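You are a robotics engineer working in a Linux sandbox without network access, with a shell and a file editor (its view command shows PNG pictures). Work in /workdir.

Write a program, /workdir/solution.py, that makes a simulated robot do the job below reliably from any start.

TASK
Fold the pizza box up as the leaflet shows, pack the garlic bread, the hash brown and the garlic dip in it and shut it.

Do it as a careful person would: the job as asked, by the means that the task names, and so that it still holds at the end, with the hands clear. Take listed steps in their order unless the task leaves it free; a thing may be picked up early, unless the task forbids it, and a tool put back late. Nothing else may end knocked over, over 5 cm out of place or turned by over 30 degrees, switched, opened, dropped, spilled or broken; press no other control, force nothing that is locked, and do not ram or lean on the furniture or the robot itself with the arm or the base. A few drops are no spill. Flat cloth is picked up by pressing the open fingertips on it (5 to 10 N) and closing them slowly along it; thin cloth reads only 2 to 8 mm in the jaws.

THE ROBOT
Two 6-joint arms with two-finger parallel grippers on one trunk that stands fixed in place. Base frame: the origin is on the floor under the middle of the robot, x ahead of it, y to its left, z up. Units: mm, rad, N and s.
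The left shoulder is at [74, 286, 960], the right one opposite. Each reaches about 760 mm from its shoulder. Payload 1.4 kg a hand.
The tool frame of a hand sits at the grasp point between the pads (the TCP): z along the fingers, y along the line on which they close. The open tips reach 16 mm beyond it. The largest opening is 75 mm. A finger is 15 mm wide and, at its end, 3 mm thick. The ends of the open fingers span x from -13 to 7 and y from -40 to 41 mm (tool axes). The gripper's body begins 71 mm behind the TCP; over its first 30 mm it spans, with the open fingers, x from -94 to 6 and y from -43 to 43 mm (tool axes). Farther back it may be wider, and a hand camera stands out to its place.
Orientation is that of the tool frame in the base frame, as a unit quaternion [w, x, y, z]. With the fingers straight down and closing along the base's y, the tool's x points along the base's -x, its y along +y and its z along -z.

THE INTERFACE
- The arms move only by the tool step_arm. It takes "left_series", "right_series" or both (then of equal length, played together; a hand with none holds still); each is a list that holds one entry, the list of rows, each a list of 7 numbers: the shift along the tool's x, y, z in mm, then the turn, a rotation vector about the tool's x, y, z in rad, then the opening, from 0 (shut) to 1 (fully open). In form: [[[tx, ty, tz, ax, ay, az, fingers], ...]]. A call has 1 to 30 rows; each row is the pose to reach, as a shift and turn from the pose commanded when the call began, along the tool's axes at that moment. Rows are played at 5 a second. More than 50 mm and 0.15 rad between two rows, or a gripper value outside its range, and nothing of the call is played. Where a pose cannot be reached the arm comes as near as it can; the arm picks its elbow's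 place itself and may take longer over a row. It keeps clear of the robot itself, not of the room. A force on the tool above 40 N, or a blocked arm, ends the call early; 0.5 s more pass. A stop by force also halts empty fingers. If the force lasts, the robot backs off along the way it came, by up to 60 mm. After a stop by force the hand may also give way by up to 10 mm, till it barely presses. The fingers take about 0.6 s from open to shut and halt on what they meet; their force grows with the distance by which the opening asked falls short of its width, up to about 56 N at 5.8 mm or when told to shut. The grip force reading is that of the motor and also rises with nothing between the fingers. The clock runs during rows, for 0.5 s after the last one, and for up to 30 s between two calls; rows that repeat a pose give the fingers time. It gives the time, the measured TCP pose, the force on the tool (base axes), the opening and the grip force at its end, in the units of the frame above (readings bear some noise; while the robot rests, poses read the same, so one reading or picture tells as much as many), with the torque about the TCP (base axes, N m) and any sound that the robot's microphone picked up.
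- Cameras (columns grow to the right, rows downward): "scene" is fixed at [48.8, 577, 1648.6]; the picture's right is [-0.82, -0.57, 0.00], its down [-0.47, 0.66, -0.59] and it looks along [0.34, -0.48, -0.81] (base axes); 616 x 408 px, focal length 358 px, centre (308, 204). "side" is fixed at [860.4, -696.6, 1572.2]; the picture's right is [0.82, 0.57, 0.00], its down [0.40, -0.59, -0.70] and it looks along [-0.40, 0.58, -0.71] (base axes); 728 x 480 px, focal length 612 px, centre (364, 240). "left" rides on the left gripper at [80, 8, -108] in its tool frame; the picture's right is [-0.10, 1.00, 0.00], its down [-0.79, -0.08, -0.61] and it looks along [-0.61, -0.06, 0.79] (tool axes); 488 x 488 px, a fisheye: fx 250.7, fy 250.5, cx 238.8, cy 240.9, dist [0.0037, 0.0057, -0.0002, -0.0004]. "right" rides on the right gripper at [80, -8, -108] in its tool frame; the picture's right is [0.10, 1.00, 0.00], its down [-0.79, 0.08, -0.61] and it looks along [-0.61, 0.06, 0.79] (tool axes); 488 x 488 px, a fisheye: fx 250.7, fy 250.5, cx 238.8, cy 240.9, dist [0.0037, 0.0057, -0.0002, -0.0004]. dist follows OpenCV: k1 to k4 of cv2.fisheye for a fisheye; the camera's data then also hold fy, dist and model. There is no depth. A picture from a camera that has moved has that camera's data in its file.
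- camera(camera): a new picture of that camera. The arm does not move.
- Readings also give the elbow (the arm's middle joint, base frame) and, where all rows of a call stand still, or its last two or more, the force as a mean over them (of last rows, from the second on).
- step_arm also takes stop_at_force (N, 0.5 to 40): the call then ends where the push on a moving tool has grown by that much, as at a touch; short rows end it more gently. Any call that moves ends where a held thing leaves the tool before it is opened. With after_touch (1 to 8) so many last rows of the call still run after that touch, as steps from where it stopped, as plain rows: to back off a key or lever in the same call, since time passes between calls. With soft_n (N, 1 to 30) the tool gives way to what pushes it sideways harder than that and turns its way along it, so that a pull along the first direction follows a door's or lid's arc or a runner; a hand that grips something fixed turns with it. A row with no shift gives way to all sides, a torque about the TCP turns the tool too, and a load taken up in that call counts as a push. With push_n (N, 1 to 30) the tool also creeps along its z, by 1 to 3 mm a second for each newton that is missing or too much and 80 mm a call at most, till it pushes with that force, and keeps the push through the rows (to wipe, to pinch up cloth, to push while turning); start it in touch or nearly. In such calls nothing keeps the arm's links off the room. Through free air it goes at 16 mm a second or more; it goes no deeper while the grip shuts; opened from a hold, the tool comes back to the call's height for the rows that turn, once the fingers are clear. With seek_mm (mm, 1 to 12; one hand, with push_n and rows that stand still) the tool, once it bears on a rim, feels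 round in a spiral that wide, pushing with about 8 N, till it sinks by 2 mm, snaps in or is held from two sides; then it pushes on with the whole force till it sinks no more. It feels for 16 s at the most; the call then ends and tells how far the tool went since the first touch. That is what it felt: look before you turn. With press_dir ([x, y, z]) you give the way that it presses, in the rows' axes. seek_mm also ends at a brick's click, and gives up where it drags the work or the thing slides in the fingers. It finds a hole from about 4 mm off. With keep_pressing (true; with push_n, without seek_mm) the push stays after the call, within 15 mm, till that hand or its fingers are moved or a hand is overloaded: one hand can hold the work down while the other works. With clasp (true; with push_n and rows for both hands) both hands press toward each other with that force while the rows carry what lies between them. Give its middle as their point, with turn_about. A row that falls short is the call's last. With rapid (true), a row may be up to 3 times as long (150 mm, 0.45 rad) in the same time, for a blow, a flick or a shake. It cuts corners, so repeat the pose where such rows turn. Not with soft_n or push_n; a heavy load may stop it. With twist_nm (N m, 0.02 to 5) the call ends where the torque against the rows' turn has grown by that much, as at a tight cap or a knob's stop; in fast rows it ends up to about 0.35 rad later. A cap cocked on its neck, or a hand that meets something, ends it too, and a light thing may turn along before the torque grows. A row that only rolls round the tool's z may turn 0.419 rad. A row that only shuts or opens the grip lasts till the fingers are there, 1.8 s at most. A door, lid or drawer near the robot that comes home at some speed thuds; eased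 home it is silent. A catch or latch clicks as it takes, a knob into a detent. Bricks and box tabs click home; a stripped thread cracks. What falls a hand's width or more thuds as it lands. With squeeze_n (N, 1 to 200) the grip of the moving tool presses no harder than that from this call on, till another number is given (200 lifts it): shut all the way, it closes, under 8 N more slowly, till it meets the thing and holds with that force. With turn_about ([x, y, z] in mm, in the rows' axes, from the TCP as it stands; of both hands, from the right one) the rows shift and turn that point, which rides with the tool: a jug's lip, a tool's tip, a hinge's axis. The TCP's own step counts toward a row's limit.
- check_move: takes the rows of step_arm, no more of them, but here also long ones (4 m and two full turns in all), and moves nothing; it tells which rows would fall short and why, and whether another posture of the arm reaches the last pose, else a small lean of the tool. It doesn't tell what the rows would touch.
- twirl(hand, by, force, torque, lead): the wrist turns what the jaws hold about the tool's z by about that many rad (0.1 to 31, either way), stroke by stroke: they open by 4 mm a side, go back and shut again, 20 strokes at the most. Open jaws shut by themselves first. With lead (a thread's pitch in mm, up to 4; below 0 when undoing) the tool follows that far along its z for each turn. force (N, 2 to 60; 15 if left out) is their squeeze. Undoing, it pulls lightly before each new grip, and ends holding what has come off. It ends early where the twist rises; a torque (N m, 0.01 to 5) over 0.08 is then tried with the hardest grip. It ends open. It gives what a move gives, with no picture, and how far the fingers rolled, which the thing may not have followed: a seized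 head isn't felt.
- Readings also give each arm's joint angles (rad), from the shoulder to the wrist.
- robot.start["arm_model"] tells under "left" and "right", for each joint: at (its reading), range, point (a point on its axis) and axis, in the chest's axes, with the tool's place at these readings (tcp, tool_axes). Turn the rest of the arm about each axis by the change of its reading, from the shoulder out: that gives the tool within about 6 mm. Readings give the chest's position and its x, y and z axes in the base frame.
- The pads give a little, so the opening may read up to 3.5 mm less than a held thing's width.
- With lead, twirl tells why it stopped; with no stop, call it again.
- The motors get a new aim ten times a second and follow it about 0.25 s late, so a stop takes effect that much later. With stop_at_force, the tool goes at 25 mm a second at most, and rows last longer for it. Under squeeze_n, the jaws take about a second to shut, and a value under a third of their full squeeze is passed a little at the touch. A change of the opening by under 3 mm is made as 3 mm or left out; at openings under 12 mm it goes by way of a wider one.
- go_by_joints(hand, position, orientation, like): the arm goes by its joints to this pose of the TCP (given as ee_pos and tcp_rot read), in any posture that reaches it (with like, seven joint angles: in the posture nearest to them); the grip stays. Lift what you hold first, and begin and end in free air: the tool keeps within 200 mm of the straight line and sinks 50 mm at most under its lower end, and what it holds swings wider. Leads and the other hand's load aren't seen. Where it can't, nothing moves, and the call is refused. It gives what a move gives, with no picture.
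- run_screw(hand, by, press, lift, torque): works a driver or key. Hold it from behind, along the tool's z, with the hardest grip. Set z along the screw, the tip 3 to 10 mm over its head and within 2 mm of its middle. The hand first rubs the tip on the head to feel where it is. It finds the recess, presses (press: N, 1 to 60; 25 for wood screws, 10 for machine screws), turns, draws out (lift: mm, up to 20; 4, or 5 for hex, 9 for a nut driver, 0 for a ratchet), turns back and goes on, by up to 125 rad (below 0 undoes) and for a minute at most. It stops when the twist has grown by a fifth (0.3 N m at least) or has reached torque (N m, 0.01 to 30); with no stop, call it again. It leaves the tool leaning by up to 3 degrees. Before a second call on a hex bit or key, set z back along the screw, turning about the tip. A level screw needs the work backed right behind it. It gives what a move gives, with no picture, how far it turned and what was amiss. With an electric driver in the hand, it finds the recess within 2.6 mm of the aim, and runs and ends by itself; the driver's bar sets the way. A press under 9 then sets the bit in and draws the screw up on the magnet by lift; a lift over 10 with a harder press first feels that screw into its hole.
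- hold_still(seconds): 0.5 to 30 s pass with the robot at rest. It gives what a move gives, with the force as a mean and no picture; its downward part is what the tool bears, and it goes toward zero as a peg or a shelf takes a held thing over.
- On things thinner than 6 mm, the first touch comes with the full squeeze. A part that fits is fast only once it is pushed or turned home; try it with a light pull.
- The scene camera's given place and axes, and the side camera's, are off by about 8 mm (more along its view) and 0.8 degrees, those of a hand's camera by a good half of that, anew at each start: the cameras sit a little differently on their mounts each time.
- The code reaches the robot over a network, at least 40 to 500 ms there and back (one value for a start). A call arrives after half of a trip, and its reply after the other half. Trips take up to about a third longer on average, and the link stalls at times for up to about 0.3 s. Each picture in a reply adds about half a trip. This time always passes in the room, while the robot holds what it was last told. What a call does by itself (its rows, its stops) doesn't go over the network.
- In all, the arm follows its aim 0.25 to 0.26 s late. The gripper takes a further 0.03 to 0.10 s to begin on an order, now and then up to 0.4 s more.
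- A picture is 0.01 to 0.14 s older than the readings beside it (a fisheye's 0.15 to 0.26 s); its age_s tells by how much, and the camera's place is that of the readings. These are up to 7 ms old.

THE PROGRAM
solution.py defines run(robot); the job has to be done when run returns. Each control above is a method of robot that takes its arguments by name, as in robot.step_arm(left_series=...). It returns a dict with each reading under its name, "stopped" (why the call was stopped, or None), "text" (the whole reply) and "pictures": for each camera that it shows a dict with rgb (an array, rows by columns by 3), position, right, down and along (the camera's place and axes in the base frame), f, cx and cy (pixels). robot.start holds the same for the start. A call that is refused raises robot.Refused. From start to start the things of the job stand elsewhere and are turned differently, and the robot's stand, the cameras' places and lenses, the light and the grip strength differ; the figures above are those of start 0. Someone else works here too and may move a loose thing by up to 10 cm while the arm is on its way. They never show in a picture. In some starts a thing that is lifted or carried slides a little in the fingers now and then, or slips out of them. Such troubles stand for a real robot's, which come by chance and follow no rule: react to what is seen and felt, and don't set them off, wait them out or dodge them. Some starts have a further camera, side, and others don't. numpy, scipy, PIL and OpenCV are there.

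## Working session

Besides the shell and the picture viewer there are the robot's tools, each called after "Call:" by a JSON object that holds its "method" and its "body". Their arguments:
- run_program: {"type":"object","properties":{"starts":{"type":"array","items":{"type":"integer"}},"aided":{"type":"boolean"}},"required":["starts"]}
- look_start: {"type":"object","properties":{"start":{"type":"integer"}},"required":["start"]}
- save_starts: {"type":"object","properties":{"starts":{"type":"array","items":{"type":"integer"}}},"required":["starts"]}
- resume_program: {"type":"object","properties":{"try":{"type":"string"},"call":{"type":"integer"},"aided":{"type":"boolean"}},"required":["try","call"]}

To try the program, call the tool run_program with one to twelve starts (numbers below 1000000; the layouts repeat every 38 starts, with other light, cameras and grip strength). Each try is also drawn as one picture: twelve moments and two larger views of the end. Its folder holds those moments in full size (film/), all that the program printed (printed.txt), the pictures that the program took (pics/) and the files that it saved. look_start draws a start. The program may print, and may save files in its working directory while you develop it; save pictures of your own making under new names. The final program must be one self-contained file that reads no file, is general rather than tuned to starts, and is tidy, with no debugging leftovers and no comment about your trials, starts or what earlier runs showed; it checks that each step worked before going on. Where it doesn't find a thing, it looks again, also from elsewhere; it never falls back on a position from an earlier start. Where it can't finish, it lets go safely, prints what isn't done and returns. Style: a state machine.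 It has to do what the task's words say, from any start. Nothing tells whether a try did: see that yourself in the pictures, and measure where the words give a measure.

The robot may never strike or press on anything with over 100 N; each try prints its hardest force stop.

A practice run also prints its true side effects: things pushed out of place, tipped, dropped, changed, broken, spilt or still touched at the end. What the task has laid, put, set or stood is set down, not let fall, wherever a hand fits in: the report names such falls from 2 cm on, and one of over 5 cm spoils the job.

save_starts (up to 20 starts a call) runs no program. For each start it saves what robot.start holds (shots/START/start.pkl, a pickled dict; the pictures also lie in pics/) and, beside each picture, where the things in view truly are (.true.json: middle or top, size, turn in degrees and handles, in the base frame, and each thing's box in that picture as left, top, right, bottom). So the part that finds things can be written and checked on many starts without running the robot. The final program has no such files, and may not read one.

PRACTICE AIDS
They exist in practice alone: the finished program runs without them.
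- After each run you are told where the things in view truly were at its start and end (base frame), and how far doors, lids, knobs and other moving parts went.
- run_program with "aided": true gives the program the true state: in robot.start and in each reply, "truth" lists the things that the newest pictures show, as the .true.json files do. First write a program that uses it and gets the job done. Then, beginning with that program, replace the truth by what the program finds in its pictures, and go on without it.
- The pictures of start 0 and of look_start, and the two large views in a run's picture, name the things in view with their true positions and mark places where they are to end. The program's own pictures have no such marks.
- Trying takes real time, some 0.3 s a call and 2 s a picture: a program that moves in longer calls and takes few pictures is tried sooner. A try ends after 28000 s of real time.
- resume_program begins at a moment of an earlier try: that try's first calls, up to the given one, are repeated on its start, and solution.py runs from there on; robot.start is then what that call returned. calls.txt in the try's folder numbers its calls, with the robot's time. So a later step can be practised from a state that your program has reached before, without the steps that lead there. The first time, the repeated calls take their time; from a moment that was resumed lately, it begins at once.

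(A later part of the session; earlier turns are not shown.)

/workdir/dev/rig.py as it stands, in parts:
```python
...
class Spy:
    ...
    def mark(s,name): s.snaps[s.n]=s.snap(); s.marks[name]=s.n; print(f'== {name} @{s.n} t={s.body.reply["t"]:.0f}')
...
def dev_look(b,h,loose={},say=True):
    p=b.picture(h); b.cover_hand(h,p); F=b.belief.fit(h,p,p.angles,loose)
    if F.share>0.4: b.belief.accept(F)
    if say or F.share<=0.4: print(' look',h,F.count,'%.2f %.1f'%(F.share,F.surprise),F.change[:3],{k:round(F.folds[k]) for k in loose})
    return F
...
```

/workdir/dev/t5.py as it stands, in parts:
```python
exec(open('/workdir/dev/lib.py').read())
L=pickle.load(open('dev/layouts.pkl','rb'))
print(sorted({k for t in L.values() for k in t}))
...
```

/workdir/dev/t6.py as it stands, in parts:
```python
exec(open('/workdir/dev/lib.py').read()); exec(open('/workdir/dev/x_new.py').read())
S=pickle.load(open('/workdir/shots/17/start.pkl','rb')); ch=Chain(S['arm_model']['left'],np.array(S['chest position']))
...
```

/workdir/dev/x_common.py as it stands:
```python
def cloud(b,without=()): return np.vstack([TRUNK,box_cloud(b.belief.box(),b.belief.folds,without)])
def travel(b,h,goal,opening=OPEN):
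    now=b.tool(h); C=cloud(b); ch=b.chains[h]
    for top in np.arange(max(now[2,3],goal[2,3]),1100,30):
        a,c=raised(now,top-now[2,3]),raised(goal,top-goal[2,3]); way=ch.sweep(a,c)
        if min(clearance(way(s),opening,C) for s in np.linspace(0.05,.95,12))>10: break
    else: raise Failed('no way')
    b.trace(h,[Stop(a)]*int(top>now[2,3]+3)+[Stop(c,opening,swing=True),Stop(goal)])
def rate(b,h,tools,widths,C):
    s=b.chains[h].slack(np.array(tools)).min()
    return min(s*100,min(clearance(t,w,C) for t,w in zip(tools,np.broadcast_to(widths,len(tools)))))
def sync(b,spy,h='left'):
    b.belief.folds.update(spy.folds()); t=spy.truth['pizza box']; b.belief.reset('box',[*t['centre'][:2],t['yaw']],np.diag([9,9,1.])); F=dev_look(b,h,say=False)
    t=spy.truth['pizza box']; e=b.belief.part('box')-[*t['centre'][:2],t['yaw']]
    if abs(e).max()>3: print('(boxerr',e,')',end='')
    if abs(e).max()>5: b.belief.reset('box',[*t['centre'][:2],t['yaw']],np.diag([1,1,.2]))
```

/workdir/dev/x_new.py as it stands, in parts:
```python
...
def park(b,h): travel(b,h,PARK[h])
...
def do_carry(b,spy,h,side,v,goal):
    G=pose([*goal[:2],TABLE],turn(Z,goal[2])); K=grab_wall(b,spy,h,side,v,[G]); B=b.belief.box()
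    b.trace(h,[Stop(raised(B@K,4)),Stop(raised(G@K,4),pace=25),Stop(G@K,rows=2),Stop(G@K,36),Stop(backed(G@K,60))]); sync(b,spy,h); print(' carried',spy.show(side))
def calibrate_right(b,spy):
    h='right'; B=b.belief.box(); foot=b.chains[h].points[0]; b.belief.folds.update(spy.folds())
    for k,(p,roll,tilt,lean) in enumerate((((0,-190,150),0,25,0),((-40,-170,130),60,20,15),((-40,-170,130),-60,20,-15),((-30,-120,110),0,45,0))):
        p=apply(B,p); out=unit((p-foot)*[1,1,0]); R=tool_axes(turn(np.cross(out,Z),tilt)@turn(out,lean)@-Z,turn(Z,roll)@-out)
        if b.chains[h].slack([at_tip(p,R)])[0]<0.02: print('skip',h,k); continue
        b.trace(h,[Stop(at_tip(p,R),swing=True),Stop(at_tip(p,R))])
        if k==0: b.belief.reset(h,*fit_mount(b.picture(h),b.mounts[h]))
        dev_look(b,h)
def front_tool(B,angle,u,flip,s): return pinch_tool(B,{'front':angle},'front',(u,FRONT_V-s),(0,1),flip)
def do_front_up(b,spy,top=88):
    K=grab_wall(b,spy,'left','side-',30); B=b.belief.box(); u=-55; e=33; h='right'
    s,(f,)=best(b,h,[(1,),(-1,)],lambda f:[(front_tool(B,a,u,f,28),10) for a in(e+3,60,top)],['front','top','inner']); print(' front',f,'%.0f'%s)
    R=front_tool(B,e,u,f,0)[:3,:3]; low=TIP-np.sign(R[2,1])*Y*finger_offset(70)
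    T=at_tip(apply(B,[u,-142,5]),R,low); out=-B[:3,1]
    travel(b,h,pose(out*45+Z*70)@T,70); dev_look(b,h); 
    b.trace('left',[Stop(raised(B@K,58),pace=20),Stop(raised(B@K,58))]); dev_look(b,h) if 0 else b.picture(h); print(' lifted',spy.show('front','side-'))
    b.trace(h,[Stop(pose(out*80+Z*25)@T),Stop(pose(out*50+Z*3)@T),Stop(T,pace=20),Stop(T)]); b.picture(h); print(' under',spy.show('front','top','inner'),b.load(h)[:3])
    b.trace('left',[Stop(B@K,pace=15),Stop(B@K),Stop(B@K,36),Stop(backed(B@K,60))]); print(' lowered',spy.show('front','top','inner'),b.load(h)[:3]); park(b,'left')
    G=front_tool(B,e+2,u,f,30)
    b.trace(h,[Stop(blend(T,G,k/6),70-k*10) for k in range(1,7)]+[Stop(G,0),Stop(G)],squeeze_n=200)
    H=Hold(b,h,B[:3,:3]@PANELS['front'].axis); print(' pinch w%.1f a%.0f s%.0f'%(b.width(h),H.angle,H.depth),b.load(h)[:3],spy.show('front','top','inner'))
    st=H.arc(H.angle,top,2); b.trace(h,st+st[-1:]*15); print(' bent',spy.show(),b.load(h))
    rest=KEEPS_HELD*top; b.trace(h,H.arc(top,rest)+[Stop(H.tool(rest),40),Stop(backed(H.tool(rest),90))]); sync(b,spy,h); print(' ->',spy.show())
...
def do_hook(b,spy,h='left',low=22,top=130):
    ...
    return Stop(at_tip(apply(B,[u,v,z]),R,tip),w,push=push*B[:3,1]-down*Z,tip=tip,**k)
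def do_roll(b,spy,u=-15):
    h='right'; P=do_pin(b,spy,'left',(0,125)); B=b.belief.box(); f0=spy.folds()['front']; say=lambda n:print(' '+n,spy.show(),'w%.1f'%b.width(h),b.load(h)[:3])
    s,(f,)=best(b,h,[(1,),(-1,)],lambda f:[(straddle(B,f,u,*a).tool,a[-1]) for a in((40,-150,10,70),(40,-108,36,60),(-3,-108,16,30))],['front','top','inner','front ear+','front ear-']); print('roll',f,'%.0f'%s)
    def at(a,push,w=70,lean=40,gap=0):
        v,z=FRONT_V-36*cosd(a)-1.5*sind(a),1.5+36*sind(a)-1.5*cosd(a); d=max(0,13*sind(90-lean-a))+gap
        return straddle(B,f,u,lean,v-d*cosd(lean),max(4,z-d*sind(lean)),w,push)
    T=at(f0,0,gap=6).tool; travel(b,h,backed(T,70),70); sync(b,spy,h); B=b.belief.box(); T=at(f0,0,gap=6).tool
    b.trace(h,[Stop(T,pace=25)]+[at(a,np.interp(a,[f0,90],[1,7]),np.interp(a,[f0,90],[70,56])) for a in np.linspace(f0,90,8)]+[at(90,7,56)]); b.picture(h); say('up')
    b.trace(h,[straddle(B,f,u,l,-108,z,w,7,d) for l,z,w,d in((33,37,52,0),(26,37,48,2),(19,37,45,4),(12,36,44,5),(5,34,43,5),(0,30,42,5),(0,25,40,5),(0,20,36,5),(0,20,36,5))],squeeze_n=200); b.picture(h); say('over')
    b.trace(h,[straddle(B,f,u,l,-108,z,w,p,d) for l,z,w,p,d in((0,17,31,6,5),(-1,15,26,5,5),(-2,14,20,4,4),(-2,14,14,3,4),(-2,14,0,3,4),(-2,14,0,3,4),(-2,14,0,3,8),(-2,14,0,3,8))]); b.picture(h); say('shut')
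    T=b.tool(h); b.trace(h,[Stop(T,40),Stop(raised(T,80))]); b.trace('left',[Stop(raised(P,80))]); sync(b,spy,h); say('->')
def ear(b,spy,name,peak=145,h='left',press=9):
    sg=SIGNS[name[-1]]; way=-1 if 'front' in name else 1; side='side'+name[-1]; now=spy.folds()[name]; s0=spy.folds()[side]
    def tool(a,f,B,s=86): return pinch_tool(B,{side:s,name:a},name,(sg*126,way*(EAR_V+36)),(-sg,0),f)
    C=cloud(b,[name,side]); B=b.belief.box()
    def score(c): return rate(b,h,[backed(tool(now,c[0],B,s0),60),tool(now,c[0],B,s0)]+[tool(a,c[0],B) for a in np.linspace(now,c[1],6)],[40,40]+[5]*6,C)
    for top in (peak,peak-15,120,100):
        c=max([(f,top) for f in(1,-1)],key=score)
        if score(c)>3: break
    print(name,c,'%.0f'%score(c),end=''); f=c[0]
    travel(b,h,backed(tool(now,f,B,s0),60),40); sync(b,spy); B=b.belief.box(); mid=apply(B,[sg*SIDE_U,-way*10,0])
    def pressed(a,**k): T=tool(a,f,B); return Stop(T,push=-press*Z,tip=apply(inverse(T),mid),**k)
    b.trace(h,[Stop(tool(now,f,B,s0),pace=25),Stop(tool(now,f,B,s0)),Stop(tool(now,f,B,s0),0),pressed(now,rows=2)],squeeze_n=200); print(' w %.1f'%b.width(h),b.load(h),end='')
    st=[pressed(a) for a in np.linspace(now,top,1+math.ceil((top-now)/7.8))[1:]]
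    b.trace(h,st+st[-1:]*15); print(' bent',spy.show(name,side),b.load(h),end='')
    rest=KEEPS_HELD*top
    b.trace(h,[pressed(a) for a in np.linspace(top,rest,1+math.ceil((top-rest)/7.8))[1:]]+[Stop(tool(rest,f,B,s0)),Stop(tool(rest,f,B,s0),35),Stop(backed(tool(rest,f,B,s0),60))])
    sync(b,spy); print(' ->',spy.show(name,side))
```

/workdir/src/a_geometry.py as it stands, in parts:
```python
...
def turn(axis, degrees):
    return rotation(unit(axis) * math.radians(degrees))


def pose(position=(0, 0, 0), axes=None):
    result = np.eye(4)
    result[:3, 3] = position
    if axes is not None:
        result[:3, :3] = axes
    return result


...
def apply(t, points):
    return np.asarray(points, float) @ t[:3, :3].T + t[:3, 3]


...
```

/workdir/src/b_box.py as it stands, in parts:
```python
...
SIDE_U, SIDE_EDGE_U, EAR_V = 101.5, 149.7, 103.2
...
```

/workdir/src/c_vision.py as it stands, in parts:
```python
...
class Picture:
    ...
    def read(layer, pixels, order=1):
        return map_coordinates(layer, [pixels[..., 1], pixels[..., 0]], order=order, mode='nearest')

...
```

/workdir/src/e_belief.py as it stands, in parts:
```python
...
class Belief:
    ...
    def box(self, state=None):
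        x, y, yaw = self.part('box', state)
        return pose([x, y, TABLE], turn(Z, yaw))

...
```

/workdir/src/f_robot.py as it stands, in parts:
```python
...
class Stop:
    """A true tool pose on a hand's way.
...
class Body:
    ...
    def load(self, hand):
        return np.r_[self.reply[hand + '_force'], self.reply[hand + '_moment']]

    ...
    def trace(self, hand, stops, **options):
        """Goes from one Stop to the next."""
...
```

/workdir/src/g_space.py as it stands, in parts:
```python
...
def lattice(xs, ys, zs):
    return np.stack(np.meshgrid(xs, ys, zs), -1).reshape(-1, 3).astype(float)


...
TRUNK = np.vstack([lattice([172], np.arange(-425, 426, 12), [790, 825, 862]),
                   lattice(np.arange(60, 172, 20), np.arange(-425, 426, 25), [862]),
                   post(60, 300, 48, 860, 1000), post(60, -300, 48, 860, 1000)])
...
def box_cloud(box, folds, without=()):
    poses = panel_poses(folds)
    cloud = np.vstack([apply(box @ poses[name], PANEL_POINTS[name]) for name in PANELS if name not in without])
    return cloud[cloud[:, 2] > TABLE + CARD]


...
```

Call:
{"method": "resume_program", "body": {"try": "033_start35", "call": 69, "aided": true}}

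```text
start 35: the program ran to its end; ended at 289 s after 46 calls; force stops 0; side effects: none; picture: runs/035_start35/film.png
truly, at the start (base frame, mm): pizza box middle [405.0, 235.0, 741.0], turned -11.0 degrees; garlic bread middle [444.0, -226.0, 760.0], turned -170.0 degrees; pizza box inside top [406.0, 237.0, 743.0], turned -11.0 degrees; hash brown middle [444.0, -136.0, 759.0], turned -180.0 degrees; garlic dip middle [415.0, -56.0, 764.0], turned -162.0 degrees; pizza box left front ear middle [257.0, 129.0, 741.0], turned to -0.0 degrees (shut 90.0, open 0.0); pizza box front wall middle [380.0, 107.0, 741.0], turned to -0.0 degrees (shut 90.0, open 0.0); pizza box wall top middle [375.0, 80.0, 741.0], turned to 0.0 degrees (shut 90.0, open 0.0); pizza box inner wall middle [370.0, 53.0, 741.0], turned to 0.0 degrees (shut 90.0, open 0.0); pizza box left side middle [282.0, 259.0, 741.0], turned to 0.0 degrees (shut 90.0, open 0.0); pizza box right front ear middle [503.0, 81.0, 741.0], turned to -0.0 degrees (shut 90.0, open 0.0); order board middle [435.0, -142.0, 745.0], turned -174.0 degrees; pizza box right side middle [529.0, 211.0, 741.0], turned to 0.0 degrees (shut 90.0, open 0.0); pizza box left back ear middle [307.0, 387.0, 741.0], turned to 0.0 degrees (shut 90.0, open 0.0); pizza box back wall middle [431.0, 363.0, 741.0], turned to -0.0 degrees (shut 90.0, open 0.0); pizza box right back ear middle [554.0, 339.0, 741.0], turned to 0.0 degrees (shut 90.0, open 0.0)
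truly, at the end (base frame, mm): pizza box middle [428.0, 235.0, 741.0], turned 15.0 degrees; garlic bread middle [444.0, -227.0, 760.0], turned -170.0 degrees; pizza box inside top [428.0, 237.0, 743.0], turned 15.0 degrees; hash brown middle [444.0, -136.0, 759.0], turned -180.0 degrees; garlic dip middle [398.0, -51.0, 764.0], turned -146.0 degrees; pizza box left back ear middle [309.0, 326.0, 772.0], turned to 54.1 degrees (shut 90.0, open 0.0); pizza box back wall middle [394.0, 361.0, 741.0], turned to -0.0 degrees (shut 90.0, open 0.0); pizza box right back ear middle [480.0, 366.0, 772.0], turned to 68.1 degrees (shut 90.0, open 0.0); pizza box lid middle [362.0, 483.0, 741.0], turned to -0.0 degrees (shut 90.0, open 0.0); pizza box left lid wing middle [249.0, 456.0, 742.0], turned to 0.6 degrees (shut 90.0, open 0.0); pizza box left side middle [320.0, 206.0, 763.0], turned to 65.0 degrees (shut 90.0, open 0.0); pizza box right lid wing middle [473.0, 516.0, 742.0], turned to 0.5 degrees (shut 90.0, open 0.0); pizza box lid flap middle [331.0, 600.0, 742.0], turned to 0.1 degrees (shut 90.0, open 0.0); pizza box right side middle [533.0, 263.0, 765.0], turned to 73.3 degrees (shut 90.0, open 0.0); pizza box left front ear middle [373.0, 106.0, 775.0], turned to 76.0 degrees (shut 90.0, open 0.0); pizza box right front ear middle [536.0, 147.0, 772.0], turned to 71.0 degrees (shut 90.0, open 0.0)
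truly, parts that move: pizza box left front ear turns from 90 (shut) to 0 (open) degrees: -0 at the start, -0 to 92 on the way, 76 at the end; pizza box front wall turns from 90 (shut) to 0 (open) degrees: -0 at the start, -1.5 to 85 on the way, 44.9 at the end; pizza box wall top turns from 90 (shut) to 0 (open) degrees: 0 at the start, -1.5 to 1.6 on the way, 1.1 at the end; pizza box inner wall turns from 90 (shut) to 0 (open) degrees: 0 at the start, -1.5 to 1.3 on the way, 0.2 at the end; pizza box left side turns from 90 (shut) to 0 (open) degrees: 0 at the start, 0 to 87.8 on the way, 65 at the end; pizza box right front ear turns from 90 (shut) to 0 (open) degrees: -0 at the start, -0 to 87.9 on the way, 71 at the end; pizza box right side turns from 90 (shut) to 0 (open) degrees: 0 at the start, 0 to 87 on the way, 73.3 at the end; pizza box left back ear turns from 90 (shut) to 0 (open) degrees: 0 at the start, 0 to 98.8 on the way, 54.1 at the end
grab side- -1 6 w2.2 carried side-=75 box 386 248 0 
== carry @74 t=183
back ear+ (-1, 145) 19 w 2.2 [ 1.1 -3.3 11.5 -0.8  0.1  0. ] bent side+=87 back ear+=123 box 425 222 18  [ 0.2  0.  12.5 -0.8 -0.6 -0.2] -> side+=81 back ear+=68 box 425 221 17 
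back ear- (-1, 100) -1 w 2.0 [ 0.  -4.8 13.4 -0.5 -0.3 -0. ] bent side-=88 back ear-=99 box 425 223 16  [-1.3  0.1  6.1 -0.6  0.   0. ] -> side-=75 back ear-=54 box 423 222 16 
== e4 @87 t=222
 look right 247 0.61 1.8 [-3.6  8.7  5.1] {}
 look right 208 0.57 1.1 [ 0.2 -1.1 -0.4] {}
 look right 118 0.72 1.3 [-0.6 -0.2 -0.3] {}
 look right 203 0.56 1.3 [ 1.   1.  -0.5] {}
== calr @98 t=245
grab side- 1 40 w2.2 front 1 -10
 look right 140 0.35 3.1 [-1.9  3.9  0.1] {}
 lifted side-=64 front=0 box 422 222 16 14
 under front=4 top=2 inner=1 box 419 228 17 14 [-0.4 -2.1  1. ]
 lowered front=-2 top=-2 inner=-2 box 431 228 14 8 [0.5 0.2 0.2]
 pinch w3.4 a34 s40 [0.8 1.  0.7] front=29 top=2 inner=0 box 427 231 14 1
 bent side-=65 side+=73 front ear-=92 front ear+=88 back ear-=54 back ear+=68 front=85 top=2 back=4 box 400 212 15 1 [-1.1 -1.4  0.7  0.2  0.1 -0.1]
 look right 106 0.29 0.8 [-1.5 -1.8  0.3] {}
 -> side-=65 side+=73 front ear-=76 front ear+=71 back ear-=54 back ear+=68 front=45 top=1 back=4 box 428 235 15 
== front @114 t=287
hook 1 -52FAILED the left arm stopped: left hand out of reach, approached as far as the arm can: row 4 (row 4: joint 4 at its end (1 is at the shoulder); short by 16.0 mm and 0.035 rad)
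```

```bash
cd /workdir; python3 - <<'E'
s=open('dev/x_new.py').read()
s=s.replace("def ear(b,spy,name,peak=145,h='left',press=9)","def ear(b,spy,name,peak=132,h='left',press=8)").replace("(sg*126,way*(EAR_V+36))","(sg*128,way*(EAR_V+45))")
s=s.replace("def do_front_up(b,spy,top=88)","def do_front_up(b,spy,top=78)")
s=s.replace("b.trace(h,[Stop(pose(out*80+Z*25)@T),Stop(pose(out*50+Z*3)@T)","b.trace(h,[Stop(pose(out*78+Z*60)@T),Stop(pose(out*75+Z*20)@T),Stop(pose(out*45+Z*10)@T)")
s=s.replace("travel(b,h,pose(out*45+Z*70)@T,70); dev_look(b,h); ","travel(b,h,pose(out*75+Z*80)@T,70)")
s=s.replace("(front_tool(B,a,u,f,28),10) for a in(e+3,60,top)],['front','top','inner'])","(front_tool(B,a,u,f,28),10) for a in(e+3,60,top)],['front','top','inner','front ear-'])")
s=s.replace("def do_roll(b,spy,u=-15):\n    h='right';","def do_roll(b,spy,u=-15):\n    h='right';")
open('dev/x_new.py','w').write(s)
s=open('dev/x_common.py').read()
s=s.replace("def cloud(b,without=()): return np.vstack([TRUNK,box_cloud(b.belief.box(),b.belief.folds,without)])","""def cloud(b,without=()):
    T=b.robot.truth; P=[apply(pose(T[n]['centre'],turn(Z,T[n]['yaw'])),lattice(*[np.linspace(-a/2,a/2,6) for a in T[n]['size']])) for n in('garlic bread','hash brown','garlic dip') if n in T]
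    return np.vstack([TRUNK,box_cloud(b.belief.box(),b.belief.folds,without)]+P)""")
open('dev/x_common.py','w').write(s)
import pickle; L=pickle.load(open('dev/layouts.pkl','rb')); print(L[35]['garlic bread'],L[35]['pizza box leaflet'] if 'pizza box leaflet' in L[35] else L[0]['pizza box leaflet'],L[35]['pizza box inside'],L[35]['pizza box'],L[35]['pizza box inner wall'])
E
cat > dev/e23.py <<'E'
def experiment(b,spy):
    ear(b,spy,'back ear+')
    ear(b,spy,'back ear-'); spy.mark('e4')
    park(b,'left'); calibrate_right(b,spy); park(b,'right'); spy.mark('calr')
    do_carry(b,spy,"left","side-",0,(380,290,0))
    do_front_up(b,spy); park(b,'right'); spy.mark('front')
    do_hook(b,spy); spy.mark('hook')
E
dev/mk dev/e23.py 035_start35 74
```

```text
Traceback (most recent call last):
  File "<stdin>", line 14, in <module>
KeyError: 'pizza box leaflet'
```

Call:
{"method": "resume_program", "body": {"try": "035_start35", "call": 74, "aided": true}}

```text
start 35: the program ran to its end; ended at 278 s after 39 calls; force stops 1, the hardest at 46 N; side effects: order box left side is still touched; order box left front ear is still touched; order box inner is still touched; picture: runs/036_start35/film.png
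truly, at the start (base frame, mm): pizza box middle [405.0, 235.0, 741.0], turned -11.0 degrees; garlic bread middle [444.0, -226.0, 760.0], turned -170.0 degrees; pizza box inside top [406.0, 237.0, 743.0], turned -11.0 degrees; hash brown middle [444.0, -136.0, 759.0], turned -180.0 degrees; garlic dip middle [415.0, -56.0, 764.0], turned -162.0 degrees; pizza box left front ear middle [257.0, 129.0, 741.0], turned to -0.0 degrees (shut 90.0, open 0.0); pizza box front wall middle [380.0, 107.0, 741.0], turned to -0.0 degrees (shut 90.0, open 0.0); pizza box wall top middle [375.0, 80.0, 741.0], turned to 0.0 degrees (shut 90.0, open 0.0); pizza box inner wall middle [370.0, 53.0, 741.0], turned to 0.0 degrees (shut 90.0, open 0.0); pizza box left side middle [282.0, 259.0, 741.0], turned to 0.0 degrees (shut 90.0, open 0.0); pizza box right front ear middle [503.0, 81.0, 741.0], turned to -0.0 degrees (shut 90.0, open 0.0); order board middle [435.0, -142.0, 745.0], turned -174.0 degrees; pizza box right side middle [529.0, 211.0, 741.0], turned to 0.0 degrees (shut 90.0, open 0.0); pizza box left back ear middle [307.0, 387.0, 741.0], turned to 0.0 degrees (shut 90.0, open 0.0); pizza box back wall middle [431.0, 363.0, 741.0], turned to -0.0 degrees (shut 90.0, open 0.0); pizza box right back ear middle [554.0, 339.0, 741.0], turned to 0.0 degrees (shut 90.0, open 0.0)
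truly, at the end (base frame, mm): pizza box middle [392.0, 284.0, 766.0], turned -2.0 degrees; garlic bread middle [444.0, -226.0, 760.0], turned -170.0 degrees; pizza box inside top [392.0, 286.0, 767.0], turned -2.0 degrees; hash brown middle [444.0, -136.0, 759.0], turned -180.0 degrees; garlic dip middle [415.0, -56.0, 764.0], turned -162.0 degrees; pizza box left side middle [284.0, 293.0, 789.0], turned to 74.5 degrees (shut 90.0, open 0.0); pizza box front wall middle [387.0, 156.0, 790.0], turned to -5.9 degrees (shut 90.0, open 0.0); pizza box wall top middle [386.0, 129.0, 793.0], turned to -3.7 degrees (shut 90.0, open 0.0); pizza box left front ear middle [307.0, 187.0, 818.0], turned to 78.8 degrees (shut 90.0, open 0.0); pizza box inner wall middle [385.0, 102.0, 793.0], turned to -3.2 degrees (shut 90.0, open 0.0); pizza box left back ear middle [313.0, 401.0, 772.0], turned to 74.6 degrees (shut 90.0, open 0.0); pizza box right front ear middle [466.0, 176.0, 817.0], turned to 68.6 degrees (shut 90.0, open 0.0); pizza box back wall middle [397.0, 412.0, 743.0], turned to 9.5 degrees (shut 90.0, open 0.0); pizza box right back ear middle [476.0, 395.0, 770.0], turned to 74.3 degrees (shut 90.0, open 0.0); pizza box right side middle [497.0, 285.0, 789.0], turned to 81.0 degrees (shut 90.0, open 0.0); pizza box left lid wing middle [286.0, 546.0, 742.0], turned to 0.1 degrees (shut 90.0, open 0.0)
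truly, parts that move: pizza box left front ear turns from 90 (shut) to 0 (open) degrees: -0 at the start, -0 to 78.8 on the way, 78.8 at the end; pizza box front wall turns from 90 (shut) to 0 (open) degrees: -0 at the start, -5.9 to 3.1 on the way, -5.9 at the end; pizza box wall top turns from 90 (shut) to 0 (open) degrees: 0 at the start, -3.7 to 1.6 on the way, -3.7 at the end; pizza box inner wall turns from 90 (shut) to 0 (open) degrees: 0 at the start, -3.2 to 1.3 on the way, -3.2 at the end; pizza box left side turns from 90 (shut) to 0 (open) degrees: 0 at the start, 0 to 89.4 on the way, 74.5 at the end; pizza box right front ear turns from 90 (shut) to 0 (open) degrees: -0 at the start, -0 to 68.8 on the way, 68.6 at the end; pizza box right side turns from 90 (shut) to 0 (open) degrees: 0 at the start, 0 to 87.2 on the way, 81 at the end; pizza box left back ear turns from 90 (shut) to 0 (open) degrees: 0 at the start, 0 to 131.7 on the way, 74.6 at the end
back ear+ (-1, 132) 18 w 2.2 [ 2.6 -3.   9.2 -0.7  0.1  0. ] bent side+=87 back ear+=131 box 387 250 0  [-0.9 -0.4  7.4 -0.6 -0.2  0. ] -> side+=81 back ear+=75 box 386 249 0 
back ear- (-1, 132) 22 w 2.2 [-0.6 -2.3  3.1 -0.6 -0.1 -0.1] bent side-=89 back ear-=132 box 388 253 0 1 [ 0.7  0.7  3.2 -0.6  0.1 -0. ] -> side-=75 back ear-=75 box 388 253 0 
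== e4 @88 t=223
 look right 236 0.65 1.8 [-4.6  7.4  4.9] {}
 look right 225 0.59 1.5 [ 1.  -1.7  0.8] {}
 look right 168 0.57 1.8 [ 0.1 -0.8 -0.8] {}
 look right 200 0.51 1.6 [-0.9  1.1 -0.7] {}
== calr @99 t=246
grab side- 1 8 w2.2 carried side-=75 box 381 288 0 
grab side- -1 10 look left 123 0.32 0.8 [-1.7  1.  -0. ] {}
 w2.2 front 1 24
 lifted side-=64 front=1 box 377 286 0 14
 under front=3 top=2 inner=1 box 378 290 1 14 [-0.6 -9.   7. ]
FAILED the left arm stopped: stopped in row 5 (left hand): the force on the tool passed its limit at 46 N (the readings are from after the stop); the commanded pose is now the measured one
```

```bash
cd /workdir; ls; wc -l src/*.py dev/*.py
```

```text
dev
pics
runs
shots
solution.py
src
start0
view
    86 src/a_geometry.py
   130 src/b_box.py
   234 src/c_vision.py
   158 src/d_arm.py
   108 src/e_belief.py
   107 src/f_robot.py
    54 src/g_space.py
   128 src/h_moves.py
   108 dev/base.py
    11 dev/calls.py
    26 dev/camutil.py
    15 dev/e1.py
    25 dev/e10.py
    38 dev/e11.py
    19 dev/e12.py
    19 dev/e13.py
    21 dev/e14.py
     6 dev/e15.py
    16 dev/e16.py
    19 dev/e17.py
    22 dev/e18.py
    32 dev/e19.py
    28 dev/e2.py
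     7 dev/e20.py
     6 dev/e21.py
     6 dev/e22.py
     7 dev/e23.py
    11 dev/e3.py
    29 dev/e4.py
    26 dev/e5.py
     7 dev/e6.py
    17 dev/e7.py
    25 dev/e8.py
    19 dev/e9.py
    24 dev/fake.py
    70 dev/fing.py
    16 dev/fitarm.py
    28 dev/fitarm2.py
    29 dev/fitarm3.py
    35 dev/fitarm4.py
    22 dev/fric.py
    24 dev/lib.py
    16 dev/mont.py
    62 dev/rig.py
    11 dev/stiff.py
    17 dev/survey.py
    14 dev/survey2.py
    13 dev/survey3.py
    17 dev/t1.py
    12 dev/t2.py
    17 dev/t3.py
    12 dev/t4.py
    15 dev/t5.py
    19 dev/t6.py
     6 dev/up.py
    18 dev/x_common.py
   166 dev/x_new.py
  2233 total
```

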